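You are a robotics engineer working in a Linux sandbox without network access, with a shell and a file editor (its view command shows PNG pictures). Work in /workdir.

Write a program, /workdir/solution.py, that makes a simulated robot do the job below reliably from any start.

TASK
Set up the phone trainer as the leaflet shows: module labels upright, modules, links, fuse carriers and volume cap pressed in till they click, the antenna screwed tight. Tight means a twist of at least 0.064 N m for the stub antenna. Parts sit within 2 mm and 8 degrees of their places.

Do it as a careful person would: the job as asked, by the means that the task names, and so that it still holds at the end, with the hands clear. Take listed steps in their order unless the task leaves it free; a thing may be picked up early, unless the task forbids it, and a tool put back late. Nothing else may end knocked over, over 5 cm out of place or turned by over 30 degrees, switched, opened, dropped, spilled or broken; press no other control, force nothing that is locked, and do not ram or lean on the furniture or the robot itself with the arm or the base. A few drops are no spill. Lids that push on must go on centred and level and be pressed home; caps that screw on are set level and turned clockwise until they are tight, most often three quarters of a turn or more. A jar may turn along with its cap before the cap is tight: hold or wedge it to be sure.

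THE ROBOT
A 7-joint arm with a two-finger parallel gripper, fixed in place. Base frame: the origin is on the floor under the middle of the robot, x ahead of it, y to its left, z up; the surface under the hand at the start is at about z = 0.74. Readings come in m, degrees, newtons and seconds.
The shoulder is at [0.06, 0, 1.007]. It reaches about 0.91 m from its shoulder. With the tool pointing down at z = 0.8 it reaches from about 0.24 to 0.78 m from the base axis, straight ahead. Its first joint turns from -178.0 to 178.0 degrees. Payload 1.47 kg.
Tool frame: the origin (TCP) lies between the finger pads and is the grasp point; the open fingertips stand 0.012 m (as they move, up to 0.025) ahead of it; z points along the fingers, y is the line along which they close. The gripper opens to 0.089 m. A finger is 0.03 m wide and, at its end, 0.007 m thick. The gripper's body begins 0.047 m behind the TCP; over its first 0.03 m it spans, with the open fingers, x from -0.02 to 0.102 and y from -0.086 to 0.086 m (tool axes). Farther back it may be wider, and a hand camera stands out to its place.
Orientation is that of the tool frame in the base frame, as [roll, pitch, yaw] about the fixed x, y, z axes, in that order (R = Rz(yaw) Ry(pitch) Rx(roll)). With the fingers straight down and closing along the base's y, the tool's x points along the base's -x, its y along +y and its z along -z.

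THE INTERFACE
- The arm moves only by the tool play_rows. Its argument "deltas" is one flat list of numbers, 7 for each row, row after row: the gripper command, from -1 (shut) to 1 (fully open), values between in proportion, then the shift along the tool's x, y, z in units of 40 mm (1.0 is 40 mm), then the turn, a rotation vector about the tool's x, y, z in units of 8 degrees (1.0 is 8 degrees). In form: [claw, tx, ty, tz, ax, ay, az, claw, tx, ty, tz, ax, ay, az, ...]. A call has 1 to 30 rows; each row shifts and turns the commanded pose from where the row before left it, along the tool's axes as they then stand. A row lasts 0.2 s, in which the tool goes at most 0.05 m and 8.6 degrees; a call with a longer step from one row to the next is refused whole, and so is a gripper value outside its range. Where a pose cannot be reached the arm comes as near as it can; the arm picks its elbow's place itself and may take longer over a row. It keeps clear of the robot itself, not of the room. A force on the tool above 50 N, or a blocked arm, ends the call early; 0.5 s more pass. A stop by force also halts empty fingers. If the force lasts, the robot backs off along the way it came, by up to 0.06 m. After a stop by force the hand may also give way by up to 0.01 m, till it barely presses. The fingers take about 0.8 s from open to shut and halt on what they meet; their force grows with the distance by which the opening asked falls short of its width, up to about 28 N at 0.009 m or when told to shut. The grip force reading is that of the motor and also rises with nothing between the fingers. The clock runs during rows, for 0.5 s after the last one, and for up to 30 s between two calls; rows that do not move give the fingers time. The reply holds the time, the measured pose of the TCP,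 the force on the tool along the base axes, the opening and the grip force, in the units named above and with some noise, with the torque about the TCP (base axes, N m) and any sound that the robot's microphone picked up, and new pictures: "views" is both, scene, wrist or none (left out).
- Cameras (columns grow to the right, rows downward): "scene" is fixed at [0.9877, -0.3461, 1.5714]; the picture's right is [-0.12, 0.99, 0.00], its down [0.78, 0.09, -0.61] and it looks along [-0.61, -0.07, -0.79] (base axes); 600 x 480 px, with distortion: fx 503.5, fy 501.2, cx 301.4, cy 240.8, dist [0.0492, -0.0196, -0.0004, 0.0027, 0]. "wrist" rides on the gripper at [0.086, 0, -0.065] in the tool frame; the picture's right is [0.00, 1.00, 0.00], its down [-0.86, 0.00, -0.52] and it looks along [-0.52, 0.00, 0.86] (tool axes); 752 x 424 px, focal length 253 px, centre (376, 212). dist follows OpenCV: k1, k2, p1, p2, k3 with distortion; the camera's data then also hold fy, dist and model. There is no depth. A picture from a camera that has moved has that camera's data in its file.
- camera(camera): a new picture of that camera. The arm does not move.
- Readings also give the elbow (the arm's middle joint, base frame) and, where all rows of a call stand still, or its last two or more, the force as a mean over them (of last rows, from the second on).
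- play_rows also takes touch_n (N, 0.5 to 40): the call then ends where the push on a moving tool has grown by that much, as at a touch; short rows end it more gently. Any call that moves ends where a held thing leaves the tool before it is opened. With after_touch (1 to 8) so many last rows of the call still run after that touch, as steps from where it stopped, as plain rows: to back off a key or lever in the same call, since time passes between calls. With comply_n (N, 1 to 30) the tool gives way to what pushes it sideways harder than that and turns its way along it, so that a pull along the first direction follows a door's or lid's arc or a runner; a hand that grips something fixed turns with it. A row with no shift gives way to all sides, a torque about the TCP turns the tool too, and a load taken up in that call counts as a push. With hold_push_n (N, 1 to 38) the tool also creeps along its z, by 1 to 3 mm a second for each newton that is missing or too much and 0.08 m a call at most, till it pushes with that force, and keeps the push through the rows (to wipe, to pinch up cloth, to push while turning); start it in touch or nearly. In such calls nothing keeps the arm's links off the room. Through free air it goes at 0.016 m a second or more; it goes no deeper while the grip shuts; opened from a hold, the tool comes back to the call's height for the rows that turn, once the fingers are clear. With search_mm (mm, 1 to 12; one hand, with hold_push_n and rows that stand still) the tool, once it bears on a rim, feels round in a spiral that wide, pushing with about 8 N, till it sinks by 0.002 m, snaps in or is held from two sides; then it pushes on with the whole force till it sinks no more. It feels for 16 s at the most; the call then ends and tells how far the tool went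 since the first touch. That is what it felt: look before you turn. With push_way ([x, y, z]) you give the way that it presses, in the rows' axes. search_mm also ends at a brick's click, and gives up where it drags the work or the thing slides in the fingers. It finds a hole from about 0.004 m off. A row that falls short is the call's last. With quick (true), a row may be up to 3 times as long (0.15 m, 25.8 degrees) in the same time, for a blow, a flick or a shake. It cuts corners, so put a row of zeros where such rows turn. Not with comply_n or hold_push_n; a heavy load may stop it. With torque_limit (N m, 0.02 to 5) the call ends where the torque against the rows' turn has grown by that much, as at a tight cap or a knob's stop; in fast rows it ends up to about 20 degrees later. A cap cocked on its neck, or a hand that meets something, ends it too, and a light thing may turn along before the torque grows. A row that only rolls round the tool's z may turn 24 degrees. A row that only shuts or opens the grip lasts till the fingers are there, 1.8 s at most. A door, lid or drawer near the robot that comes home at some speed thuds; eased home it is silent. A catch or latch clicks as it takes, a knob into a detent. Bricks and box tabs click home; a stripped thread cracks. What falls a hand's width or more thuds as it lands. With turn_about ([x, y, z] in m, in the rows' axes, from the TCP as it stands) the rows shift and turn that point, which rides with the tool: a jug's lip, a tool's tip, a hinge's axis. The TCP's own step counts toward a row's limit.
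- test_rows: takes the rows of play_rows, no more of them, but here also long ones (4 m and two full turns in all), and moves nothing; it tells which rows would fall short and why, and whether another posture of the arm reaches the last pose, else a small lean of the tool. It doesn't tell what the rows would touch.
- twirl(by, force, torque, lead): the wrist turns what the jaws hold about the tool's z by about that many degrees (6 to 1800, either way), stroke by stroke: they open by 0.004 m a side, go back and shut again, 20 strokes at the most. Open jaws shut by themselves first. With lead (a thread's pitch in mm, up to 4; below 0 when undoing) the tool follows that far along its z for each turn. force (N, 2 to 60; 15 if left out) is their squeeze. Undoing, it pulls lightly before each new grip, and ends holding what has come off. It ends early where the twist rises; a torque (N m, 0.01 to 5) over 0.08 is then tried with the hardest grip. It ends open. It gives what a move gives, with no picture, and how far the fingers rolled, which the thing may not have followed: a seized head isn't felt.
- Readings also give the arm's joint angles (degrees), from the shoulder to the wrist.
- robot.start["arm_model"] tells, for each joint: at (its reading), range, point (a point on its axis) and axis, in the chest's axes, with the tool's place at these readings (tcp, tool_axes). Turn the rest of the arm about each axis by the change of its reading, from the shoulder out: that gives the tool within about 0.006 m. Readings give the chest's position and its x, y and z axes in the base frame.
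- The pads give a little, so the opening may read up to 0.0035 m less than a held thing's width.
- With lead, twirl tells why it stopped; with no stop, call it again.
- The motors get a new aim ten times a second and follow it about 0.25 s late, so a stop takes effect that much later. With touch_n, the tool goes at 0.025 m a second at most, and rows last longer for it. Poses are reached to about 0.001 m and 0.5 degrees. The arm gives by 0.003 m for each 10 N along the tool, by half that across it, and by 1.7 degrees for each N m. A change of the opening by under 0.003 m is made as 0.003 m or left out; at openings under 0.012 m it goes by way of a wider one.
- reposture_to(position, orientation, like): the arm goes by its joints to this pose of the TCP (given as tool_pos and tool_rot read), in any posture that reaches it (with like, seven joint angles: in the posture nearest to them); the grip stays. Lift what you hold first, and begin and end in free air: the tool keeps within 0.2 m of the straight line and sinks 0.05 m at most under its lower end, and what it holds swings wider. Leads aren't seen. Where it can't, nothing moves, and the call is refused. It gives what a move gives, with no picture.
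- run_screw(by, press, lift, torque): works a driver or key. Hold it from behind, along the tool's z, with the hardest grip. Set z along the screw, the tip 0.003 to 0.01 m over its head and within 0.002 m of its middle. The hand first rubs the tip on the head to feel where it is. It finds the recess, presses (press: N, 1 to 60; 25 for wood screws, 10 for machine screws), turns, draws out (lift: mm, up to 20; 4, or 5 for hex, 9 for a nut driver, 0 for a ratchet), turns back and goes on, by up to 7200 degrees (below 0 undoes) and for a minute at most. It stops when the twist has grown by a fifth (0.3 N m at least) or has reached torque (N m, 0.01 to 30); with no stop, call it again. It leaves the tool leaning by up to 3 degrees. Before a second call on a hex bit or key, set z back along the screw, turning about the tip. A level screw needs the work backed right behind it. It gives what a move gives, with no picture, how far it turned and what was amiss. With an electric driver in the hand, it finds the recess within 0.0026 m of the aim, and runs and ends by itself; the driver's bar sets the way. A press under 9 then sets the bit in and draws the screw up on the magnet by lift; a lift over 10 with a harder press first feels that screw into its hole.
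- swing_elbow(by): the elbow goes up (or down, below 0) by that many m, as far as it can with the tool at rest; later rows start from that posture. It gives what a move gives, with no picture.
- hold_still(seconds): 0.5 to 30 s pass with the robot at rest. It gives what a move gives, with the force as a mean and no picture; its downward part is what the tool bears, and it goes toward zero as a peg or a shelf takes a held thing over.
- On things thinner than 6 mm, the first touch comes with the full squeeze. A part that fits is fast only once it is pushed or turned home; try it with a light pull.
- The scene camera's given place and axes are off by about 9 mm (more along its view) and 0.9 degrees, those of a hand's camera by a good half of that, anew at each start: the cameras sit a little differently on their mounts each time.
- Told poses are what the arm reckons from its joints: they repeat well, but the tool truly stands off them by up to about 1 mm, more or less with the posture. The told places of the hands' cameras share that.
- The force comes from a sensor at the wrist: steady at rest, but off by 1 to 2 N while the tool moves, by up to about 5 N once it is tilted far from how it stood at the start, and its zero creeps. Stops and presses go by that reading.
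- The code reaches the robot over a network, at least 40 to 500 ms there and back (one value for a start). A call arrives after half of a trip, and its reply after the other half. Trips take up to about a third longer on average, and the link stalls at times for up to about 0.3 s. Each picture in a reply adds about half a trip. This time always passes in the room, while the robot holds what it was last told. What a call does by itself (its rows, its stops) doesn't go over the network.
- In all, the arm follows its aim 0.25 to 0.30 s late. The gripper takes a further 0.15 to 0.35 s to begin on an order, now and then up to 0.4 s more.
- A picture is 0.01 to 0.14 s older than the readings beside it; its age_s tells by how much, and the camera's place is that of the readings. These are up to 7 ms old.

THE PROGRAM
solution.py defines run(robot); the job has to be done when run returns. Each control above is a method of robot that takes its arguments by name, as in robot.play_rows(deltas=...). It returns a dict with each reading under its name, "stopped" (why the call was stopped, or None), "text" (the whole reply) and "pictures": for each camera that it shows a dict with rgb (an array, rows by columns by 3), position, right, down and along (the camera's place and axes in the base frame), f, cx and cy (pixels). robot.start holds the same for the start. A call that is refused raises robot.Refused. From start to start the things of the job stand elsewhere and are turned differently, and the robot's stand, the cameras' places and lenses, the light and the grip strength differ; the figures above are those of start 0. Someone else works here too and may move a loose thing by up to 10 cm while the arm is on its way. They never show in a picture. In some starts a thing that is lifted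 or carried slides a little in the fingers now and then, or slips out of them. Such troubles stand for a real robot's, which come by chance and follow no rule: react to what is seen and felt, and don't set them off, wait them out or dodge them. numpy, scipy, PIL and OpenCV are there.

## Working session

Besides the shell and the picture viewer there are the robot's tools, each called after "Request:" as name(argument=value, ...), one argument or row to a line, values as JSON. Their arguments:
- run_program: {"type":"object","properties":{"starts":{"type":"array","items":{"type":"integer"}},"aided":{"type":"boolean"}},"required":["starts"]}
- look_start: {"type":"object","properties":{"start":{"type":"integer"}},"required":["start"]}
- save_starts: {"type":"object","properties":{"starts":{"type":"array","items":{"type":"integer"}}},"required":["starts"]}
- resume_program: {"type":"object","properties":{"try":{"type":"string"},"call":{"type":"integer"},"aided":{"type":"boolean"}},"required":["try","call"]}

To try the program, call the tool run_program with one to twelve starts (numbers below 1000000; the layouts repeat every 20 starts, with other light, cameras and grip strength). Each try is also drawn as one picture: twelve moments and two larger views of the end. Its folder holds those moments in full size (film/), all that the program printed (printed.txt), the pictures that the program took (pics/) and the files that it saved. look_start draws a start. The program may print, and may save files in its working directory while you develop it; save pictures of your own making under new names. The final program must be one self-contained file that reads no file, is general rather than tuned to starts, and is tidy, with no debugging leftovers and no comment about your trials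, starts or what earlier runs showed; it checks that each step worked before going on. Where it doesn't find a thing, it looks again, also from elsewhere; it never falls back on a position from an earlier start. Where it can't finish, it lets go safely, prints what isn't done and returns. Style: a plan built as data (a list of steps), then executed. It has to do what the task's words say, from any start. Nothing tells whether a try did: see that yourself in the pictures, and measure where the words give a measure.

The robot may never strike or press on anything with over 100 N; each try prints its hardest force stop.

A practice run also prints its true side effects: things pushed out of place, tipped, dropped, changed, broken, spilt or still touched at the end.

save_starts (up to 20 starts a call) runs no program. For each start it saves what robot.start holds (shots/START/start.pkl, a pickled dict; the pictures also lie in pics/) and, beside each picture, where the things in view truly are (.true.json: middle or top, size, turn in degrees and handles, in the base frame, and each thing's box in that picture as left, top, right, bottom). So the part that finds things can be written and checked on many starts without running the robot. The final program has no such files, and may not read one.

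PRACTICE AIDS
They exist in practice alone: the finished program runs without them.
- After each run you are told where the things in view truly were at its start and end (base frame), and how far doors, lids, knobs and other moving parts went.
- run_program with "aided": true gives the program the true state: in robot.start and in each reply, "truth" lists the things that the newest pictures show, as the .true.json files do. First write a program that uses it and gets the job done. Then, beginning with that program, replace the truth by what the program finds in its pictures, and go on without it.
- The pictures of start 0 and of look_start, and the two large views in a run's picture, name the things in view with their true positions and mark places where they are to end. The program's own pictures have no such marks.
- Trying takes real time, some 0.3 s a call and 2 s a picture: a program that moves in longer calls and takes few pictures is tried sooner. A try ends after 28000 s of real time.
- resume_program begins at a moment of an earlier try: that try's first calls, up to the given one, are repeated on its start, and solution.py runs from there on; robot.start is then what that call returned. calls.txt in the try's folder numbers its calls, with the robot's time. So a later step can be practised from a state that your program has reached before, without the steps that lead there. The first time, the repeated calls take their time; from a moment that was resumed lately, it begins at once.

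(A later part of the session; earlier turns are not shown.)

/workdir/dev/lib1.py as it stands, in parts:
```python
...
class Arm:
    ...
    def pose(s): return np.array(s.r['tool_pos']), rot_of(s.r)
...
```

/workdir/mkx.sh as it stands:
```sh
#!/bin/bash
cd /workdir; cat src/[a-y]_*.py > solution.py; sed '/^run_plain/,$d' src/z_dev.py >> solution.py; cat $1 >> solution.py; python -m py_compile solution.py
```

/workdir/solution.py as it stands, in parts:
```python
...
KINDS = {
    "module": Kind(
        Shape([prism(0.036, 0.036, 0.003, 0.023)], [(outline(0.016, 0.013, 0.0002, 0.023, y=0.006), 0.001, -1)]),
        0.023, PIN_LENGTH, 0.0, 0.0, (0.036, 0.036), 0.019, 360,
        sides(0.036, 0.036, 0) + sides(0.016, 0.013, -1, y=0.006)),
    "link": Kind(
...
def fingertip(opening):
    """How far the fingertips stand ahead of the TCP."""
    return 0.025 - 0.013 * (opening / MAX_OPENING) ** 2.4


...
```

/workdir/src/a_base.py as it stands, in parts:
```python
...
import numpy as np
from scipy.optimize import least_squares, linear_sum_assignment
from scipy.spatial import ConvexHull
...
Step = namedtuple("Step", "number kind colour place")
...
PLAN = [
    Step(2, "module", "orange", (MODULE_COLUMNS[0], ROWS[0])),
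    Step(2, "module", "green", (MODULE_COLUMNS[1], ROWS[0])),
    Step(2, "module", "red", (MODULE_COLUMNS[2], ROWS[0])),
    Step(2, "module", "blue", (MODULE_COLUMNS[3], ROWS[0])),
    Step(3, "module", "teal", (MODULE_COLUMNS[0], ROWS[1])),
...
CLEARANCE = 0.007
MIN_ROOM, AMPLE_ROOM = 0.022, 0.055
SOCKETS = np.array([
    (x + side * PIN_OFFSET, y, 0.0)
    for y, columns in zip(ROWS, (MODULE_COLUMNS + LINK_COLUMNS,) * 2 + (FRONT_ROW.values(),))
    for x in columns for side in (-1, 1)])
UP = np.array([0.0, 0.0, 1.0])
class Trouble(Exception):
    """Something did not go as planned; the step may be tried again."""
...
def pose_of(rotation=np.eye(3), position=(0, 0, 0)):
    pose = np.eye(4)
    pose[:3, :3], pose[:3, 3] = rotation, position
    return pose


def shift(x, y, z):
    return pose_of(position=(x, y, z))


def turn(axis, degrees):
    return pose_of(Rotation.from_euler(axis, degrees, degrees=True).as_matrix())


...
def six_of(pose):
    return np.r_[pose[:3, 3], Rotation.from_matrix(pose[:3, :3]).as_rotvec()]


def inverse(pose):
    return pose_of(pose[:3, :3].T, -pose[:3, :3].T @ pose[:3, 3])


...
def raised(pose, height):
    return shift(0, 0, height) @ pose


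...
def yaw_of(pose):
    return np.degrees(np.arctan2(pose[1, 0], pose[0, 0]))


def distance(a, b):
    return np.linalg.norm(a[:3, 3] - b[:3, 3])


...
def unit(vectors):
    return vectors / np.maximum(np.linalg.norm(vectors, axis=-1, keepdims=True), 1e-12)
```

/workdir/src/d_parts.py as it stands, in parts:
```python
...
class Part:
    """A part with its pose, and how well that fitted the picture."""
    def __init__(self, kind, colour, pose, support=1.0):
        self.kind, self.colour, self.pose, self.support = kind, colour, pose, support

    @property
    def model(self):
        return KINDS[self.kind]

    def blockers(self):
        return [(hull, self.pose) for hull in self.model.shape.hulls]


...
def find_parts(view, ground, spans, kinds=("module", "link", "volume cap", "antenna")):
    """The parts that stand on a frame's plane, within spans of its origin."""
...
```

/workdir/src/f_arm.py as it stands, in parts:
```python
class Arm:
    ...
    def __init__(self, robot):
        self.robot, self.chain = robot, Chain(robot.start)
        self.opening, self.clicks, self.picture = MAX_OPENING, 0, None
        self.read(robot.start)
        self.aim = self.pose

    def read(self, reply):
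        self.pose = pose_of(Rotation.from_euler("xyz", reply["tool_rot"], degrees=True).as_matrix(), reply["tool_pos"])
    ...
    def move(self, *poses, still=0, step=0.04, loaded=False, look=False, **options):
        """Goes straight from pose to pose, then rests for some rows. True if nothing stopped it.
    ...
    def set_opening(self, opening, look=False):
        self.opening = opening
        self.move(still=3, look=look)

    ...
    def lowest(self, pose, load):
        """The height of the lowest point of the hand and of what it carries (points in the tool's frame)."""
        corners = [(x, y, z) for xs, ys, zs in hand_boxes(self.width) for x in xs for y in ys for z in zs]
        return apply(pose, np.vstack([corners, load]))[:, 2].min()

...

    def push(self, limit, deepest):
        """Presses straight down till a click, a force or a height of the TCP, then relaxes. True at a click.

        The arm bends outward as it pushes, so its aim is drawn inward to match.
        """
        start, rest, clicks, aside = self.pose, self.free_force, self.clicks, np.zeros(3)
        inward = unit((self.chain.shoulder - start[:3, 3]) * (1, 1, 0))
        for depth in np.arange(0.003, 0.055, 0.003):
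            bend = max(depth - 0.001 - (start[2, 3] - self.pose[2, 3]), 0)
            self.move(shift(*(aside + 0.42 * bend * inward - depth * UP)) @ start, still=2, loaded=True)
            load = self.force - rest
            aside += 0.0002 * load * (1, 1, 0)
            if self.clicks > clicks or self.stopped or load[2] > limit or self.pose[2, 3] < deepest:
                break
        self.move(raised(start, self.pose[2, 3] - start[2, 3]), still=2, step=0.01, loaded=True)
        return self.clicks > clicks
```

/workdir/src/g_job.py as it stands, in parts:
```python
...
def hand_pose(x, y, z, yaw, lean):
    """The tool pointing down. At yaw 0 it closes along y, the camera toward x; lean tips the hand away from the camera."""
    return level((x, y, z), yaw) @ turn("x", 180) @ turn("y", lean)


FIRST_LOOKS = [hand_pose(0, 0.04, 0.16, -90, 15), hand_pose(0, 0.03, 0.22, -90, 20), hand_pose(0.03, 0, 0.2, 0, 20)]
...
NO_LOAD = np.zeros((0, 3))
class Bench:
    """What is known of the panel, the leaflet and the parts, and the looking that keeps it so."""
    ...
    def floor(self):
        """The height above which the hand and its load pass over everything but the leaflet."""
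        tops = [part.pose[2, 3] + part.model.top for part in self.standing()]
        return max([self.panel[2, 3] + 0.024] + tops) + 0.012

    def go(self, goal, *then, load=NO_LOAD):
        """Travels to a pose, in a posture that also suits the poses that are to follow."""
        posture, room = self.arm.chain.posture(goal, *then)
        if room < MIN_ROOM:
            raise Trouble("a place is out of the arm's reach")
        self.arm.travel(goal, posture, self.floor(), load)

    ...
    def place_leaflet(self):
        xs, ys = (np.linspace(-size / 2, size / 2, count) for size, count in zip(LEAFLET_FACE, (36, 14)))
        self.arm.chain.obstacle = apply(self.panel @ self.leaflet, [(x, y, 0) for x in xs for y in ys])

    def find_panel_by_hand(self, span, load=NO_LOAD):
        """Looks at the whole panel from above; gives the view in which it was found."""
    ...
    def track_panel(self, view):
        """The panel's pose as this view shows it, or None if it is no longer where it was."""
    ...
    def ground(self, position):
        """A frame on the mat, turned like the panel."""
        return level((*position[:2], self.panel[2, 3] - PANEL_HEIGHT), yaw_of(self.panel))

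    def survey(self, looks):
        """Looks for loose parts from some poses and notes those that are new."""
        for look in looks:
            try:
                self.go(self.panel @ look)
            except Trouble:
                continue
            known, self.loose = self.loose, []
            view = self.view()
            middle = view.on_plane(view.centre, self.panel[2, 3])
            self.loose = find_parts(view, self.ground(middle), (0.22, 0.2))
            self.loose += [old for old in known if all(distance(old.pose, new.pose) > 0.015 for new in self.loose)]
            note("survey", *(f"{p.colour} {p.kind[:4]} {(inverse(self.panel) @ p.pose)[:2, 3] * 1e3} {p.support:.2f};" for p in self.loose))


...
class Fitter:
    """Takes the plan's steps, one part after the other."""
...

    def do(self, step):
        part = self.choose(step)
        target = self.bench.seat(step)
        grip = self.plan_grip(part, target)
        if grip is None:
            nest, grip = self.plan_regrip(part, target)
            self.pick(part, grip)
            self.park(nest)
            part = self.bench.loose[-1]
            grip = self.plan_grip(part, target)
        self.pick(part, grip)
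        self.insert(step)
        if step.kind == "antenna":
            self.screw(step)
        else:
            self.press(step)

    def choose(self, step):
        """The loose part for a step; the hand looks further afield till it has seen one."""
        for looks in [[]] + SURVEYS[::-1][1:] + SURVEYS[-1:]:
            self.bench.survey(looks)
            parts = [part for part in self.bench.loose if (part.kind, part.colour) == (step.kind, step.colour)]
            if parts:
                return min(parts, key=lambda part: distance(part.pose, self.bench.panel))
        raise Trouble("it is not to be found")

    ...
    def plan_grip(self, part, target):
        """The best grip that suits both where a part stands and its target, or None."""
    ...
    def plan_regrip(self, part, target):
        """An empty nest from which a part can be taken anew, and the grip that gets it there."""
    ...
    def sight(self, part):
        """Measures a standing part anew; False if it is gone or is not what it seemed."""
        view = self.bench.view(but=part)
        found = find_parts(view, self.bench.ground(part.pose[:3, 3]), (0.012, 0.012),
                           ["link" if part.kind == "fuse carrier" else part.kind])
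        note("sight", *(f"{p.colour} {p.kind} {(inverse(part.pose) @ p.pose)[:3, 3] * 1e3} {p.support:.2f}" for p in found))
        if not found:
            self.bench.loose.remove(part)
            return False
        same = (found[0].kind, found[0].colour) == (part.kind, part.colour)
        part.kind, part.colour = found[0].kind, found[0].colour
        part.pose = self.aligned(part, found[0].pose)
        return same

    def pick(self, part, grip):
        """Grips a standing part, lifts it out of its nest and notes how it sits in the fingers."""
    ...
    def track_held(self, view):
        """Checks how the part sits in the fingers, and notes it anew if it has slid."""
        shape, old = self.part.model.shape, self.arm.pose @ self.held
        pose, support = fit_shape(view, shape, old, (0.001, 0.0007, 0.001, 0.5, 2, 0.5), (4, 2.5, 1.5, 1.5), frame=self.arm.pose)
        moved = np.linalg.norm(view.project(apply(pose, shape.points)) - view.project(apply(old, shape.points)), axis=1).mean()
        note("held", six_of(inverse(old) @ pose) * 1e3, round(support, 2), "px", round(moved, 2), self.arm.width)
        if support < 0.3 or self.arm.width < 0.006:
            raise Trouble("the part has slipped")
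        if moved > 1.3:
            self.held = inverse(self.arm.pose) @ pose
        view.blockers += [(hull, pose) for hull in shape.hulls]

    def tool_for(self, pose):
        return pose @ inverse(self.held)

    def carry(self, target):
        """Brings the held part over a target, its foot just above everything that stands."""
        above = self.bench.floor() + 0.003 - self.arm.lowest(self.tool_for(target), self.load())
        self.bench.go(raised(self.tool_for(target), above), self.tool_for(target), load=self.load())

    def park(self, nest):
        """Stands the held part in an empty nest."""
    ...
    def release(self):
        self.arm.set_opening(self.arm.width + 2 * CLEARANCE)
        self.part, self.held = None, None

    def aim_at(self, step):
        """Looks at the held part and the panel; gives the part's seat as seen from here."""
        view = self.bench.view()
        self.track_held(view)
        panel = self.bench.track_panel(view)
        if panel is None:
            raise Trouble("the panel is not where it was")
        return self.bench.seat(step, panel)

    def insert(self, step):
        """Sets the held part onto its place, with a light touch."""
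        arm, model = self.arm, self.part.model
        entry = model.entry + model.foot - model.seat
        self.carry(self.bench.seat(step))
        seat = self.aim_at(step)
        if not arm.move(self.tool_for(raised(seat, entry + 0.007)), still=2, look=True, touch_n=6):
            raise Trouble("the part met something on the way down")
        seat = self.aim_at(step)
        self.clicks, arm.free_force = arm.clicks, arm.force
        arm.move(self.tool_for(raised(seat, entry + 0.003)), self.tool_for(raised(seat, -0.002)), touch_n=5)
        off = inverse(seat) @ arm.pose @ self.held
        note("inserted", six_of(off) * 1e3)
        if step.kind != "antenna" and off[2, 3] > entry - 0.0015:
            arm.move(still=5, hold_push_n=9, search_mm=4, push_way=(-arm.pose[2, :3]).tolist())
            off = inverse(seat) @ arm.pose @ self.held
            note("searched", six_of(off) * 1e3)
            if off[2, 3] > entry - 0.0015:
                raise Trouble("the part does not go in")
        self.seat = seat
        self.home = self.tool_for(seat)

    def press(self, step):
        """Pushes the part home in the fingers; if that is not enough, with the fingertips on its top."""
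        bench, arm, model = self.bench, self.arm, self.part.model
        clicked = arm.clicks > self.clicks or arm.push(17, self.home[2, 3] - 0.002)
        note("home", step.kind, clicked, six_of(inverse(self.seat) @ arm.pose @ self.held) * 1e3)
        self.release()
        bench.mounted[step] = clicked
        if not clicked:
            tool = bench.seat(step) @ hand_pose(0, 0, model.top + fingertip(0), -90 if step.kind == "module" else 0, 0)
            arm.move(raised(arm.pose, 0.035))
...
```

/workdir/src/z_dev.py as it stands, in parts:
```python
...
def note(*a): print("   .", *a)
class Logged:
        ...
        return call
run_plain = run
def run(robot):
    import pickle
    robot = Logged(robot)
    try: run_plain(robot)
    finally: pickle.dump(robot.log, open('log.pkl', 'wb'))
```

```bash
cd /workdir && cut -c1-75 runs/011_start3/printed.txt | awk 'NR==1 || /---/ || (NR%4!=1)'
```

```text
True True /workdir/runs/011_start3
--- 0 0
#1 play t178 [126.1  61.9  42.7] F [ 0.1 -0.1  0.2] w 0.036 J [-41  23  -1 
#2 play t179 [126.   61.5  35.5] F [ 0.3 -1.7 -3.9] w 0.036 J [-41  24  -1 
--- 0 0.7
#4 play t181 [127.   61.9  41.5] F [ 0.2 -0.2 -0.1] w 0.036 J [-40  23  -1 
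#5 play t182 [126.2  61.3  35.7] F [ 0.5 -1.3 -3.9] w 0.036 J [-40  24  -1 
--- 0 1.4
#7 play t185 [127.3  63.   41.7] F [-0.1 -0.  -0.2] w 0.036 J [-40  23  -1 
#8 play t186 [126.3  61.7  35.9] F [ 0.5 -3.5 -3.1] w 0.036 J [-40  23  -1 
--- 0 2.1
#10 play t188 [126.1  63.2  42.5] F [ 0.2 -0.2 -0.2] w 0.036 J [-40  23  -1
#11 play t189 [125.9  62.6  39.6] F [ 0.1 -0.7  0.2] w 0.036 J [-40  23  -1
--- 0 -0.7
#13 play t192 [126.1  60.2  41.8] F [ 0.2  0.  -0.1] w 0.036 J [-40  23  -1
#14 play t193 [126.4  61.   38.8] F [-0.1  2.1  0.6] w 0.036 J [-40  24  -1
--- 0 -1.4
#16 play t195 [126.3  60.4  41.9] F [ 0.4 -0.  -0.2] w 0.036 J [-40  23  -2
#17 play t196 [126.4  59.5  40.3] F [ 0.4 -0.1  0.1] w 0.036 J [-40  24  -2
--- 0 -2.1
#19 play t199 [127.3  59.1  41.4] F [-0.1 -0.3  0.2] w 0.036 J [-40  24  -2
#20 play t200 [126.7  58.7  40.4] F [-0.1 -0.2  0.3] w 0.036 J [-40  24  -2
--- 0.8 0
#22 play t202 [127.2  61.3  41.8] F [ 0.   0.  -0.2] w 0.036 J [-40  23  -2
#23 play t203 [127.   61.4  39.4] F [-1.   0.   0.4] w 0.036 J [-40  23  -2
--- -0.8 0
#25 play t206 [125.1  61.4  41.8] F [ 0.1 -0.2 -0. ] w 0.036 J [-40  23  -2
#26 play t207 [125.7  61.4  39.2] F [0.1 0.2 0.1] w 0.036 J [-40  23  -2 11
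--- 1.5 0
#28 play t209 [128.   61.2  43.5] F [ 0.  -0.  -0.1] w 0.036 J [-39  23  -2
#29 play t210 [128.   61.5  39.7] F [0.1 0.3 0.9] w 0.036 J [-39  23  -2 11
--- -1.5 0
#31 play t213 [124.8  61.2  42.3] F [ 0.2 -0.  -0.4] w 0.036 J [-40  23  -2
#32 play t214 [125.8  61.4  38.4] F [ 0.3 -0.1 -0.2] w 0.036 J [-39  23  -2
--- 0 0
#34 play t216 [125.9  61.7  42.4] F [ 0.  -0.1 -0.2] w 0.036 J [-39  23  -2
#35 play t218 [126.1  61.4  35.9] F [ 0.3 -1.  -3.5] w 0.036 J [-39  24  -2
--- 0.8 0.7
#37 play t220 [127.3  62.3  41.5] F [ 0.1 -0.3 -0.2] w 0.036 J [-39  23  -2
#38 play t221 [126.9  61.5  39.2] F [-1.1  0.3  1. ] w 0.036 J [-39  23  -2
--- -0.8 0.7
#40 play t223 [125.4  62.   43.1] F [ 0.1  0.1 -0.3] w 0.036 J [-39  23  -3
#41 play t225 [125.8  61.4  35.1] F [ 0.4 -1.7 -3.7] w 0.036 J [-39  24  -3
--- 0.8 -0.7
#43 play t227 [126.6  61.2  41.6] F [ 0.2 -0.4 -0.1] w 0.036 J [-39  23  -3
#44 play t228 [127.1  60.9  39.1] F [0.  0.  0.3] w 0.036 J [-39  23  -3 11
--- -0.8 -0.7
#46 play t230 [125.9  59.9  41.8] F [ 0.3  0.  -0.2] w 0.036 J [-39  23  -3
#47 play t232 [125.8  60.   39.6] F [0.2 0.4 0.4] w 0.036 J [-39  24  -3 11
```

```bash
cd /workdir && python - <<'E'
import re
p='src/f_arm.py'; s=open(p).read()
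a=s.index("    def push(self")
s=s[:a]+'''    def push(self, limit, deepest, rim=np.inf):
        """Presses straight down till a click, a force or a height of the TCP, then relaxes. True at a click.

        While the TCP is higher than rim, a light force ends it. The arm bends
        outward as it pushes, so its aim is drawn inward to match.
        """
        start, clicks, aside = self.pose, self.clicks, np.zeros(3)
        inward = unit((self.chain.shoulder - start[:3, 3]) * (1, 1, 0))
        for depth in np.arange(0.003, 0.06, 0.003):
            bend = max(depth - 0.001 - (start[2, 3] - self.pose[2, 3]), 0)
            self.move(shift(*(aside + 0.42 * bend * inward - depth * UP)) @ start, still=2, loaded=True)
            load, height = self.force - self.free_force, self.pose[2, 3]
            aside += 0.0002 * load * (1, 1, 0)
            if self.clicks > clicks or self.stopped or height < deepest or load[2] > (LIGHT_PUSH if height > rim else limit):
                break
        self.move(pose_of(start[:3, :3], self.pose[:3, 3]), still=2, step=0.01, loaded=True)
        return self.clicks > clicks


'''
s=s.replace("        self.aim = self.pose\n\n    def read","        self.aim, self.free_force = self.pose, self.force\n\n    def read")
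open(p,'w').write(s)
p='src/a_base.py'; s=open(p).read()
s=s.replace("MIN_ROOM, AMPLE_ROOM = 0.022, 0.055\n","MIN_ROOM, AMPLE_ROOM = 0.022, 0.055\nLIGHT_PUSH, GRIP_PUSH, FIRM_PUSH = 9, 17, 40\nATTEMPTS = 6\n")
s=s.replace("from scipy.optimize import least_squares, linear_sum_assignment","from scipy.optimize import least_squares")
open(p,'w').write(s)

p='src/g_job.py'; s=open(p).read()
s=s.replace('''            self.loose = find_parts(view, self.ground(middle), (0.22, 0.2))
            self.loose += [old for old in known if all(distance(old.pose, new.pose) > 0.015 for new in self.loose)]
''','''            found = find_parts(view, self.ground(middle), (0.22, 0.2))
            for part in sorted(known + found, key=lambda part: -part.trust):
                if part.trust > 0.55 and all(distance(part.pose, other.pose) > 0.015 for other in self.loose):
                    self.loose.append(part)
''')
s=s.replace('''        part.kind, part.colour = found[0].kind, found[0].colour
''','''        part.kind, part.colour, part.seen_close = found[0].kind, found[0].colour, True
''')
s=s.replace("if moved > 1.3:","if moved > 3:")
a=s.index("    def do(self, step):"); b=s.index("    def choose(")
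s=s[:a]+'''    def complete(self, step):
        """Takes a step, and takes it up again where it went wrong."""
        for _ in range(ATTEMPTS):
            try:
                return self.do(step)
            except Trouble as trouble:
                print(f"{step.colour} {step.kind}: {trouble}")
                self.recover()
        raise Trouble(f"the {step.colour} {step.kind} could not be fitted")

    def do(self, step):
        if step not in self.bench.mounted:
            if self.part is None:
                self.fetch(step)
            self.insert(step)
        if step.kind == "antenna":
            self.screw(step)
        elif not self.bench.mounted[step]:
            self.press(step)

    def recover(self):
        """Rises clear of the work and finds out whether the fingers still hold a part."""
        arm = self.arm
        note("recover", arm.text.splitlines()[-1], arm.width)
        if self.part is not None and arm.width < 0.006:
            self.part, self.held = None, None
        if self.part is None and arm.opening < arm.width:
            self.release()
        load = NO_LOAD if self.part is None else self.load()
        arm.move(raised(arm.pose, max(self.bench.floor() + 0.003 - arm.lowest(arm.pose, load), 0)))
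        self.bench.robot.camera(camera="scene")
        self.bench.robot.camera(camera="wrist")

    def fetch(self, step):
        """Takes up a step's part in a grip that suits its place, if need be by way of an empty nest."""
        part, target = self.choose(step), self.bench.seat(step)
        grip = self.plan_grip(part, target)
        if grip is None:
            nest, grip = self.plan_regrip(part, target)
            self.pick(part, grip)
            self.park(nest)
            grip = self.plan_grip(part, target)
        self.pick(part, grip)

'''+s[b:]
a=s.index("    def aim_at(")
s=s[:a]+'''    def aim_at(self, step):
        """Looks at the held part and the panel; gives the part's seat as seen from here."""
        view = self.bench.view()
        self.track_held(view)
        panel = self.bench.track_panel(view)
        if panel is None:
            self.bench.find_panel_by_hand(0.14, self.load())
            raise Trouble("the panel has been moved")
        return self.bench.seat(step, panel)

    def insert(self, step):
        """Sets the held part onto its place and pushes it as far as the grip allows."""
        arm, model = self.arm, self.part.model
        entry = model.entry + model.foot - model.seat
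        self.carry(self.bench.seat(step))
        seat = self.aim_at(step)
        if not arm.move(self.tool_for(raised(seat, entry + 0.007)), still=2, look=True, touch_n=6):
            raise Trouble("the part met something on the way down")
        seat = self.aim_at(step)
        clicks, arm.free_force = arm.clicks, arm.force
        home = self.tool_for(seat)
        rim = home[2, 3] + entry - 0.0025
        arm.move(raised(home, entry + 0.003), raised(home, -0.002), touch_n=5)
        note("inserted", six_of(inverse(seat) @ arm.pose @ self.held) * 1e3)
        if step.kind == "antenna":
            self.bench.mounted[step] = False
            return
        if arm.clicks == clicks and not arm.push(GRIP_PUSH, home[2, 3] - 0.002, rim) and arm.pose[2, 3] > rim:
            arm.move(still=5, hold_push_n=LIGHT_PUSH, search_mm=4, push_way=(-arm.pose[2, :3]).tolist())
            note("searched", six_of(inverse(seat) @ arm.pose @ self.held) * 1e3)
            if arm.clicks == clicks and arm.pose[2, 3] > rim:
                raise Trouble("the part does not go in")
        note("home", step.kind, arm.clicks > clicks, six_of(inverse(seat) @ arm.pose @ self.held) * 1e3)
        self.bench.mounted[step] = arm.clicks > clicks
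        self.release()
        arm.move(raised(arm.pose, 0.035))

    def press(self, step):
        """Pushes a part that stands on its place home with the fingertips."""
        bench, arm, model = self.bench, self.arm, KINDS[step.kind]
        tool = bench.seat(step) @ hand_pose(0, 0, model.top + fingertip(0), -90 if step.kind == "module" else 0, 0)
        clicks, arm.opening = arm.clicks, 0.0
        arm.move(raised(tool, 0.03), raised(tool, 0.018), still=3)
        arm.free_force = arm.force
        arm.move(raised(tool, -0.002), touch_n=4)
        bench.mounted[step] = arm.clicks > clicks or arm.push(FIRM_PUSH, tool[2, 3] - 0.003)
        note("pressed", (inverse(tool) @ arm.pose)[:3, 3] * 1e3)
        arm.move(raised(arm.pose, 0.035))
        if not bench.mounted[step]:
            raise Trouble("it did not click")

    def screw(self, step):
        arm, seat = self.arm, self.bench.seat(step)
        for _ in range(4):
            arm.read(self.bench.robot.twirl(by=720, force=20, torque=0.1, lead=0.7))
            note("twirled", (inverse(seat) @ arm.pose @ self.held)[:3, 3] * 1e3)
            if "rose to the torque" in arm.text:
                break
        arm.set_opening(0.0)
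        arm.move(still=5)
        rest = arm.moment
        for _ in range(4):
            arm.move(arm.aim @ turn("z", 2), still=3, loaded=True)
            note("twist", arm.moment - rest, yaw_of(arm.pose))
            if abs(arm.moment - rest)[2] > 0.085:
                break
        self.bench.mounted[step] = True
        self.release()
        arm.move(raised(arm.pose, 0.05))


def run(robot):
    bench = Bench(robot)
    fitter = Fitter(bench)
    try:
        bench.open_up()
        for step in PLAN:
            fitter.complete(step)
    except Trouble as trouble:
        print("TROUBLE", trouble)
        return
    bench.go(bench.panel @ FIRST_LOOKS[0])
    bench.view()
'''
open(p,'w').write(s)

p='src/d_parts.py'; s=open(p).read()
s=s.replace('''        self.kind, self.colour, self.pose, self.support = kind, colour, pose, support

''','''        self.kind, self.colour, self.pose, self.support = kind, colour, pose, support
        self.seen_close = False

    @property
    def trust(self):
        """Which of two sightings to believe: a close one first; and glare makes black look grey, never the reverse."""
        return self.support + self.seen_close - 0.2 * (self.colour == "grey" and self.support > 0.75)

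''')
open(p,'w').write(s)

p='src/z_dev.py'; s=open(p).read()
a=s.index("run_plain = run")
s=s[:a]+'''run_plain = run
RESUME = None
def run(robot):
    import pickle, traceback
    robot = Logged(robot); states = {}
    plain = lambda p: (p.kind, p.colour, p.pose, p.support, p.seen_close)
    complete, open_up = Fitter.complete, Bench.open_up
    def logged_complete(s, step):
        b = s.bench
        if b.mounted.get(step): return
        note("=====", robot.n, tuple(step))
        states[robot.n] = dict(mount=b.mount, white=b.white, panel=b.panel, leaflet=b.leaflet, loose=[plain(p) for p in b.loose], nests=list(b.nests), mounted={tuple(k): v for k, v in b.mounted.items()}, opening=s.arm.opening)
        return complete(s, step)
    def resumed(b):
        d = pickle.load(open('/workdir/runs/%s/states.pkl' % RESUME[0], 'rb'))[RESUME[1]]
        b.mount, b.white, b.panel, b.leaflet, b.nests, b.arm.opening = d['mount'], d['white'], d['panel'], d['leaflet'], d['nests'], d['opening']
        b.mounted = {Step(*k): v for k, v in d['mounted'].items()}
        for p in d['loose']: b.loose.append(Part(*p[:4])); b.loose[-1].seen_close = p[4]
        b.place_leaflet()
    Fitter.complete = logged_complete
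    if RESUME: Bench.open_up = resumed
    try: run_plain(robot)
    finally:
        Fitter.complete, Bench.open_up = complete, open_up
        pickle.dump(robot.log, open('log.pkl', 'wb')); pickle.dump(states, open('states.pkl', 'wb'))
'''
open(p,'w').write(s)
E
cat > build.sh <<'E'
#!/bin/bash
# usage: build.sh [run call]
cd /workdir; cat src/[a-z]_*.py > solution.py
if [ -n "$1" ]; then sed -i "s/^RESUME = None/RESUME = ('$1', $2)/" solution.py; fi
python -m py_compile solution.py && wc -l solution.py
E
./build.sh
```

```text
1282 solution.py
```

Request:
run_program(
  starts=[0,1,2,4],
)

```text
start 0: the program ran to its end; ended at 74 s after 50 calls; force stops 0; side effects: none; picture: runs/012_start0/film.png
truly, at the start (base frame, m): phone trainer panel middle [0.423, -0.492, 0.764], turned 46.0 degrees; orange charger module middle [0.226, -0.68, 0.762], turned 46.0 degrees; green battery module middle [0.079, -0.716, 0.762], turned 46.0 degrees; red power module middle [0.239, -0.781, 0.762], turned 46.0 degrees; blue processor module middle [0.168, -0.624, 0.762], turned 46.0 degrees; teal display module middle [0.181, -0.726, 0.762], turned 46.0 degrees; yellow audio module middle [0.283, -0.736, 0.762], turned 46.0 degrees; purple memory module middle [0.124, -0.67, 0.762], turned 46.0 degrees; white radio module middle [0.137, -0.772, 0.762], turned 46.0 degrees; black bridging link middle [0.491, -0.256, 0.761], turned 46.0 degrees; black bridging link middle [0.575, -0.17, 0.761], turned 46.0 degrees; black bridging link middle [0.578, -0.256, 0.761], turned 46.0 degrees; black bridging link middle [0.619, -0.213, 0.761], turned 46.0 degrees; black bridging link middle [0.58, -0.342, 0.761], turned 46.0 degrees; black bridging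 link middle [0.667, -0.343, 0.761], turned 46.0 degrees; red bridging link middle [0.533, -0.213, 0.761], turned 46.0 degrees
truly, at the end (base frame, m): phone trainer panel middle [0.423, -0.492, 0.764], turned 46.0 degrees; orange charger module middle [0.226, -0.68, 0.762], turned 46.0 degrees; green battery module middle [0.079, -0.716, 0.762], turned 46.0 degrees; red power module middle [0.239, -0.782, 0.762], turned 46.0 degrees; blue processor module middle [0.168, -0.624, 0.762], turned 46.0 degrees; teal display module middle [0.181, -0.726, 0.762], turned 46.0 degrees; yellow audio module middle [0.283, -0.736, 0.762], turned 46.0 degrees; purple memory module middle [0.124, -0.67, 0.762], turned 46.0 degrees; white radio module middle [0.137, -0.772, 0.762], turned 46.0 degrees; black bridging link middle [0.491, -0.256, 0.761], turned 46.0 degrees; black bridging link middle [0.575, -0.17, 0.761], turned 46.0 degrees; black bridging link middle [0.578, -0.256, 0.761], turned 46.0 degrees; black bridging link middle [0.619, -0.213, 0.761], turned 46.0 degrees; black bridging link middle [0.58, -0.342, 0.761], turned 46.0 degrees; black bridging link middle [0.667, -0.343, 0.761], turned 46.0 degrees; red bridging link middle [0.533, -0.213, 0.761], turned 46.0 degrees
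.3] F [-0.1 -0.  -0.1] w 0.0504 J [-76  56  -2  54   2  70 -34] wrist
   . colour 19 0.65 0.82 0.5 0.63
   . sight orange module [ 0.05  0.17 -0.05] 0.94
#35 play t56 [-281.8    3.3   28.3] F [0.4 0.3 0.7] w 0.0504 J [-76  58  -2  55   2  66 -34] touch_n wrist stopped in row 2: the force on the tool changed by as much as was asked; the commanded pose now lies on the row's line, as far along as the tool got
orange module: the fingers met something on the way down
   . recover stopped in row 2: the force on the tool changed by as much as was asked; the commanded pose now lies on the row's line, as far along as the tool got 0.0504
#36 play t58 [-281.8    3.3   28.3] F [-0.  -0.   0.1] w 0.0644 J [-76  58  -2  55   2  66 -34]
#37 play t59 [-281.1    3.8   59.8] F [ 0.1 -0.   0. ] w 0.0644 J [-76  56  -2  54   2  70 -34]
#40 play t62 [-281.5    3.7   61.3] F [-0.  -0.  -0.1] w 0.0504 J [-76  56  -2  54   2  70 -34] wrist
   . colour 19 0.66 0.81 0.49 0.59
   . sight orange module [-0.22  0.17  0.1 ] 0.91
#41 play t64 [-282.3    4.    28.2] F [0.6 0.4 1.2] w 0.0508 J [-76  58  -2  55   2  66 -34] touch_n wrist stopped in row 2: the force on the tool changed by as much as was asked; the commanded pose now lies on the row's line, as far along as the tool got
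orange module: the fingers met something on the way down
   . recover stopped in row 2: the force on the tool changed by as much as was asked; the commanded pose now lies on the row's line, as far along as the tool got 0.0508
#42 play t66 [-282.3    4.    28.1] F [ 0.2 -0.   0.3] w 0.0648 J [-76  58  -2  55   2  66 -34]
#43 play t68 [-282.1    4.2   60. ] F [ 0.1 -0.1 -0.1] w 0.0648 J [-76  56  -2  54   2  70 -34]
#46 play t70 [-282.     4.1   60.9] F [-0.  -0.1 -0.1] w 0.0497 J [-76  56  -2  54   2  70 -34] wrist
   . colour 19 0.65 0.81 0.49 0.61
   . sight orange module [ 0.11 -0.23  0.02] 0.96
#47 play t73 [-281.5    3.3   28.5] F [0.5 0.5 1. ] w 0.0497 J [-76  59  -2  55   2  67 -34] touch_n wrist stopped in row 2: the force on the tool changed by as much as was asked; the commanded pose now lies on the row's line, as far along as the tool got
orange module: the fingers met something on the way down
   . recover stopped in row 2: the force on the tool changed by as much as was asked; the commanded pose now lies on the row's line, as far along as the tool got 0.0497
#48 play t74 [-280.9    4.5   61.5] F [ 0.   0.4 -1.7] w 0.0497 J [-76  56  -3  54   2  70 -34]
TROUBLE the orange module could not be fitted

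start 1: the program ran to its end; ended at 1116 s after 586 calls; force stops 2, the hardest at 50 N; side effects: none; picture: runs/012_start1/film.png
truly, at the start (base frame, m): phone trainer panel middle [0.414, -0.484, 0.764], turned 45.0 degrees; orange charger module middle [0.214, -0.67, 0.762], turned 45.0 degrees; green battery module middle [0.067, -0.704, 0.762], turned 45.0 degrees; red power module middle [0.226, -0.771, 0.762], turned 45.0 degrees; blue processor module middle [0.158, -0.613, 0.762], turned 45.0 degrees; teal display module middle [0.169, -0.715, 0.762], turned 45.0 degrees; yellow audio module middle [0.271, -0.726, 0.762], turned 45.0 degrees; purple memory module middle [0.112, -0.658, 0.762], turned 45.0 degrees; white radio module middle [0.124, -0.76, 0.762], turned 45.0 degrees; black bridging link middle [0.486, -0.25, 0.761], turned 45.0 degrees; black bridging link middle [0.571, -0.165, 0.761], turned 45.0 degrees; black bridging link middle [0.572, -0.251, 0.761], turned 45.0 degrees; black bridging link middle [0.614, -0.209, 0.761], turned 45.0 degrees; black bridging link middle [0.573, -0.337, 0.761], turned 45.0 degrees; black bridging link middle [0.66, -0.339, 0.761], turned 45.0 degrees; red bridging link middle [0.528, -0.207, 0.761], turned 45.0 degrees
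truly, at the end (base frame, m): phone trainer panel middle [0.414, -0.484, 0.764], turned 45.0 degrees; orange charger module middle [0.281, -0.529, 0.78], turned 45.0 degrees; green battery module middle [0.34, -0.47, 0.781], turned 45.0 degrees; red power module middle [0.4, -0.411, 0.781], turned 45.0 degrees; blue processor module middle [0.459, -0.351, 0.781], turned 45.0 degrees; teal display module middle [0.325, -0.573, 0.781], turned 45.0 degrees; yellow audio module middle [0.384, -0.514, 0.781], turned 45.0 degrees; purple memory module middle [0.444, -0.455, 0.781], turned 45.0 degrees; white radio module middle [0.503, -0.395, 0.781], turned 45.0 degrees; black bridging link middle [0.311, -0.5, 0.78], turned 45.0 degrees; black bridging link middle [0.354, -0.544, 0.78], turned 45.0 degrees; black bridging link middle [0.473, -0.425, 0.78], turned 46.0 degrees; black bridging link middle [0.429, -0.381, 0.78], turned 45.0 degrees; black bridging link middle [0.414, -0.484, 0.78], turned 46.0 degrees; black bridging link middle [0.37, -0.44, 0.78], turned 47.0 degrees; red bridging link middle [0.511, -0.477, 0.78], turned 45.0 degrees
6  0.   -2.    0.68  0.  ] [276.77  -7.84 -29.07] [ 0.83  0.04 54.83]
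#572 play t1020 [276.   -8.3  83.1] F [-0.4 -0.2  0.8] w 0.0112 J [-28  37   0  83   0  60 -73] stops so far: 2, the hardest at 50 N
#573 play t1022 [275.9  -7.8  93.1] F [-0.4 -0.   1.3] w 0.0112 J [-28  36   0  83   0  61 -73] stops so far: 2, the hardest at 50 N
#574 repo t1023 [145.5  95.3  93.7] F [-0.6 -0.3  0.9] w 0.0112 J [-37  13  -2 118   1  50 -85] stops so far: 2, the hardest at 50 N
   . held [-1.01 -0.34  0.19 -1.49 13.32  0.13] 0.51 px 1.49 0.0112
   . panel [ 0.1   0.65  0.67 -0.47  0.08  1.51] 0.96 1
#576 play t1026 [145.2  95.9  70.6] F [-0.5  0.2  0.9] w 0.0112 J [-37  15  -2 119   1  46 -85] touch_n wrist stops so far: 2, the hardest at 50 N
   . held [-0.42 -0.3  -0.01 -3.31 12.17  0.14] 0.52 px 0.63 0.0112
   . panel [ 0.12 -0.01  0.54 -0.64  0.26  0.15] 0.96 1
#577 play t1028 [145.4  95.9  62.1] F [-0.8 -0.2  2.2] w 0.0112 J [-37  16  -2 120   1  45 -85] touch_n stops so far: 2, the hardest at 50 N stopped in row 2: the force on the tool changed by as much as was asked; the commanded pose now lies on the row's line, as far along as the tool got
   . inserted [-0.09  0.11  3.79  1.77  1.37 -1.65]
#578 twir t1069 [146.   95.7  60.6] F [-0.8 -0.1  1.5] w 0.0177 J [ -7  19 -34 119  16  46  85] stops so far: 2, the hardest at 50 N fingers rolled: 720.0 strokes: 5
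   . twirled [-0.73  0.28  2.73]
#579 twir t1105 [145.1  95.2  59.8] F [-0.9 -0.1  1.5] w 0.0177 J [-15  18 -25 119  11  46  28] stops so far: 2, the hardest at 50 N fingers rolled: 333.0 strokes: 5 stopped: the twist at the wrist rose to the torque asked for
   . twirled [-1.32 -0.98  1.93]
#580 play t1107 [145.2  95.1  59.7] F [-0.9 -0.1  1.5] w 0.0112 J [-15  18 -25 119  11  46  28] stops so far: 2, the hardest at 50 N
#581 play t1109 [145.2  95.1  59.7] F [-0.8 -0.1  1.5] w 0.0112 J [-15  18 -25 119  11  46  28] stops so far: 2, the hardest at 50 N
#582 play t1110 [145.1  95.2  59.7] F [-1.3 -0.1  1. ] w 0.0112 J [-15  18 -25 119  12  46  30] stops so far: 2, the hardest at 50 N
   . twist [ 0.05 -0.03  0.1 ] -77.2
#583 play t1112 [145.1  95.2  59.7] F [-1.1 -0.2  1. ] w 0.0248 J [-15  18 -25 119  12  46  30] stops so far: 2, the hardest at 50 N
#584 play t1114 [144.9  96.  109.2] F [-0.8 -0.3  1. ] w 0.0248 J [-14  13 -27 117   8  53  32] stops so far: 2, the hardest at 50 N
#585 repo t1116 [  0.5  40.5 160.3] F [-0.9  0.1  1.5] w 0.0248 J [-54   9  -1 116   4  40 -13] stops so far: 2, the hardest at 50 N

start 2: the program ran to its end; ended at 860 s after 537 calls; force stops 1, the hardest at 50 N; side effects: none; picture: runs/012_start2/film.png
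truly, at the start (base frame, m): phone trainer panel middle [0.417, -0.495, 0.764], turned 44.0 degrees; orange charger module middle [0.216, -0.678, 0.762], turned 44.0 degrees; green battery module middle [0.069, -0.711, 0.762], turned 44.0 degrees; red power module middle [0.226, -0.78, 0.762], turned 44.0 degrees; blue processor module middle [0.16, -0.621, 0.762], turned 44.0 degrees; teal display module middle [0.17, -0.723, 0.762], turned 44.0 degrees; yellow audio module middle [0.272, -0.735, 0.762], turned 44.0 degrees; purple memory module middle [0.114, -0.666, 0.762], turned 44.0 degrees; white radio module middle [0.125, -0.768, 0.762], turned 44.0 degrees; black bridging link middle [0.491, -0.26, 0.761], turned 44.0 degrees; black bridging link middle [0.577, -0.176, 0.761], turned 44.0 degrees; black bridging link middle [0.578, -0.263, 0.761], turned 44.0 degrees; black bridging link middle [0.62, -0.221, 0.761], turned 44.0 degrees; black bridging link middle [0.578, -0.349, 0.761], turned 44.0 degrees; black bridging link middle [0.664, -0.351, 0.761], turned 44.0 degrees; red bridging link middle [0.534, -0.218, 0.761], turned 44.0 degrees
truly, at the end (base frame, m): phone trainer panel middle [0.417, -0.494, 0.764], turned 44.0 degrees; orange charger module middle [0.284, -0.538, 0.781], turned 44.0 degrees; green battery module middle [0.344, -0.48, 0.78], turned 44.0 degrees; red power module middle [0.404, -0.421, 0.78], turned 44.0 degrees; blue processor module middle [0.464, -0.362, 0.781], turned 44.0 degrees; teal display module middle [0.327, -0.583, 0.781], turned 44.0 degrees; yellow audio module middle [0.387, -0.524, 0.781], turned 44.0 degrees; purple memory module middle [0.447, -0.465, 0.78], turned 44.0 degrees; white radio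 module middle [0.507, -0.406, 0.78], turned 44.0 degrees; black bridging link middle [0.314, -0.509, 0.78], turned 44.0 degrees; black bridging link middle [0.357, -0.553, 0.78], turned 45.0 degrees; black bridging link middle [0.477, -0.436, 0.78], turned 44.0 degrees; black bridging link middle [0.434, -0.391, 0.78], turned 44.0 degrees; black bridging link middle [0.417, -0.494, 0.78], turned 44.0 degrees; black bridging link middle [0.374, -0.45, 0.78], turned 45.0 degrees; red bridging link middle [0.515, -0.488, 0.78], turned 44.0 degrees
 -0.27 -0.    7.   -0.88 -0.01] [276.96  -9.01 -29.09] [ 0.01 -0.36 54.33]
#523 play t770 [271.  -21.8  83. ] F [-0.6  0.5 -0.4] w 0.0112 J [-29  39   0  80   0  61 -73] stops so far: 1, the hardest at 50 N
#524 play t771 [270.7 -21.1  92.3] F [-0.6  0.3 -0.1] w 0.0112 J [-29  39   0  79   0  62 -73] stops so far: 1, the hardest at 50 N
#525 repo t772 [141.   85.4  93.9] F [-0.6  0.4 -0.2] w 0.0112 J [-38  14  -2 117   1  49 -85] stops so far: 1, the hardest at 50 N
   . held [-0.55 -0.08  0.09  1.35  7.22 -0.11] 0.68 px 0.76 0.0112
   . panel [ 0.21  0.55  0.53 -0.54 -0.14  0.31] 0.98 2
#527 play t774 [140.9  85.1  69.7] F [-0.7  0.4 -0.2] w 0.0112 J [-38  16  -2 118   2  45 -86] touch_n wrist stops so far: 1, the hardest at 50 N
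   . held [-0.18 -0.27 -0.2   3.57  6.51 -0.1 ] 0.58 px 0.71 0.0112
   . panel [ 0.08 -0.27  0.3  -0.37 -0.15  0.38] 0.99 2
#528 play t776 [141.4  85.4  61.8] F [-0.6  0.5  0.9] w 0.0112 J [-38  17  -2 118   1  44 -85] touch_n stops so far: 1, the hardest at 50 N stopped in row 2: the force on the tool changed by as much as was asked; the commanded pose now lies on the row's line, as far along as the tool got
   . inserted [ 0.17  0.26  4.02  2.46  3.53 -0.76]
#529 twir t816 [140.6  85.2  59.9] F [-0.7  0.5  0.1] w 0.018 J [ -7  20 -34 118  16  45  85] stops so far: 1, the hardest at 50 N fingers rolled: 720.0 strokes: 5
   . twirled [-0.82 -0.87  2.42]
#530 twir t851 [141.   85.7  59.2] F [-0.5  0.4  0.3] w 0.018 J [-16  19 -25 119  12  44  29] stops so far: 1, the hardest at 50 N fingers rolled: 333.0 strokes: 5 stopped: the twist at the wrist rose to the torque asked for
   . twirled [ 0.18 -0.48  1.72]
#531 play t853 [141.   85.7  59.1] F [-0.5  0.3  0.3] w 0.0112 J [-16  19 -25 119  12  43  29] stops so far: 1, the hardest at 50 N
#532 play t855 [141.   85.7  59.1] F [-0.5  0.4  0.3] w 0.0112 J [-16  19 -25 119  12  43  29] stops so far: 1, the hardest at 50 N
#533 play t856 [141.   85.7  59.1] F [-0.6  0.4  0.3] w 0.0112 J [-16  19 -25 119  12  43  31] stops so far: 1, the hardest at 50 N
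   . twist [0.   0.01 0.09] -78.70000000000002
#534 play t858 [141.   85.7  59.1] F [-0.5  0.3  0.2] w 0.0248 J [-16  19 -25 119  12  43  31] stops so far: 1, the hardest at 50 N
#535 play t859 [141.   86.1 109.1] F [-0.4  0.5  0.2] w 0.0248 J [-14  13 -27 117   8  50  34] stops so far: 1, the hardest at 50 N
#536 repo t860 [ -4.7  30.  160.8] F [-0.1  0.3 -0.1] w 0.0248 J [-55  11   0 113   4  41 -13] stops so far: 1, the hardest at 50 N

start 4: the program ran to its end; ended at 92 s after 49 calls; force stops 0; side effects: none; picture: runs/012_start4/film.png
truly, at the start (base frame, m): phone trainer panel middle [0.414, -0.484, 0.764], turned 45.0 degrees; orange charger module middle [0.214, -0.67, 0.762], turned 45.0 degrees; green battery module middle [0.067, -0.704, 0.762], turned 45.0 degrees; red power module middle [0.226, -0.771, 0.762], turned 45.0 degrees; blue processor module middle [0.158, -0.613, 0.762], turned 45.0 degrees; teal display module middle [0.169, -0.715, 0.762], turned 45.0 degrees; yellow audio module middle [0.271, -0.726, 0.762], turned 45.0 degrees; purple memory module middle [0.112, -0.658, 0.762], turned 45.0 degrees; white radio module middle [0.124, -0.76, 0.762], turned 45.0 degrees; black bridging link middle [0.486, -0.25, 0.761], turned 45.0 degrees; black bridging link middle [0.571, -0.165, 0.761], turned 45.0 degrees; black bridging link middle [0.572, -0.251, 0.761], turned 45.0 degrees; black bridging link middle [0.614, -0.209, 0.761], turned 45.0 degrees; black bridging link middle [0.573, -0.337, 0.761], turned 45.0 degrees; black bridging link middle [0.66, -0.339, 0.761], turned 45.0 degrees; red bridging link middle [0.528, -0.207, 0.761], turned 45.0 degrees
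truly, at the end (base frame, m): phone trainer panel middle [0.414, -0.484, 0.764], turned 45.0 degrees; orange charger module middle [0.214, -0.67, 0.762], turned 45.0 degrees; green battery module middle [0.067, -0.704, 0.762], turned 45.0 degrees; red power module middle [0.226, -0.771, 0.762], turned 45.0 degrees; blue processor module middle [0.158, -0.613, 0.762], turned 45.0 degrees; teal display module middle [0.169, -0.715, 0.762], turned 45.0 degrees; yellow audio module middle [0.271, -0.726, 0.762], turned 45.0 degrees; purple memory module middle [0.112, -0.658, 0.762], turned 45.0 degrees; white radio module middle [0.124, -0.76, 0.762], turned 45.0 degrees; black bridging link middle [0.486, -0.25, 0.761], turned 45.0 degrees; black bridging link middle [0.571, -0.165, 0.761], turned 45.0 degrees; black bridging link middle [0.572, -0.251, 0.761], turned 45.0 degrees; black bridging link middle [0.614, -0.209, 0.761], turned 45.0 degrees; black bridging link middle [0.573, -0.337, 0.761], turned 45.0 degrees; black bridging link middle [0.66, -0.339, 0.761], turned 45.0 degrees; red bridging link middle [0.528, -0.207, 0.761], turned 45.0 degrees
F [-0.1 -0.3  0.1] w 0.0645 J [-77  54  -2  58   1  68 -33]
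#34 play t66 [-281.1   10.    58.1] F [-0.4 -0.   0. ] w 0.0504 J [-77  54  -2  58   1  68 -33] wrist
   . colour 19 0.64 0.8 0.48 0.65
   . sight orange module [-0.35  0.27  0.24] 0.89
#35 play t69 [-280.6    9.3   27.3] F [0.2 0.4 1. ] w 0.0504 J [-77  57  -2  59   2  65 -33] touch_n wrist stopped in row 2: the force on the tool changed by as much as was asked; the commanded pose now lies on the row's line, as far along as the tool got
orange module: the fingers met something on the way down
   . recover stopped in row 2: the force on the tool changed by as much as was asked; the commanded pose now lies on the row's line, as far along as the tool got 0.0504
#36 play t71 [-280.6    9.3   27.4] F [-0.3 -0.1  0.1] w 0.0645 J [-77  57  -2  59   2  65 -33]
#37 play t73 [-281.1    9.8   56.8] F [-0.1  0.1 -0.2] w 0.0645 J [-77  55  -2  57   2  68 -33]
#40 play t77 [-281.    10.    57.4] F [-0.3  0.  -0.3] w 0.0495 J [-77  55  -2  57   2  68 -33] wrist
   . colour 19 0.64 0.8 0.48 0.59
   . sight orange module [ 0.   -0.26 -0.01] 0.90
#41 play t80 [-281.1    9.    28. ] F [ 0.  -0.1  0.6] w 0.0495 J [-76  57  -2  58   2  65 -33] touch_n wrist stopped in row 2: the force on the tool changed by as much as was asked; the commanded pose now lies on the row's line, as far along as the tool got
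orange module: the fingers met something on the way down
   . recover stopped in row 2: the force on the tool changed by as much as was asked; the commanded pose now lies on the row's line, as far along as the tool got 0.0495
#42 play t82 [-280.2    9.8   60.2] F [-0.4 -0.1 -0.1] w 0.0495 J [-76  54  -2  57   2  68 -33]
#45 play t86 [-280.4    9.7   61.3] F [-0.2 -0.1 -0.2] w 0.0495 J [-76  54  -2  57   2  68 -33] wrist
   . colour 18 0.64 0.82 0.5 0.59
   . sight orange module [ 0.17 -0.13 -0.1 ] 0.88
#46 play t89 [-280.9    9.3   27.9] F [-0.1  0.   0.8] w 0.0495 J [-77  57  -2  58   2  65 -33] touch_n wrist stopped in row 2: the force on the tool changed by as much as was asked; the commanded pose now lies on the row's line, as far along as the tool got
orange module: the fingers met something on the way down
   . recover stopped in row 2: the force on the tool changed by as much as was asked; the commanded pose now lies on the row's line, as far along as the tool got 0.0495
#47 play t90 [-280.9    8.7   62.4] F [-0.3 -0.1  0.1] w 0.0495 J [-76  55  -2  56   2  69 -33]
TROUBLE the orange module could not be fitted
```

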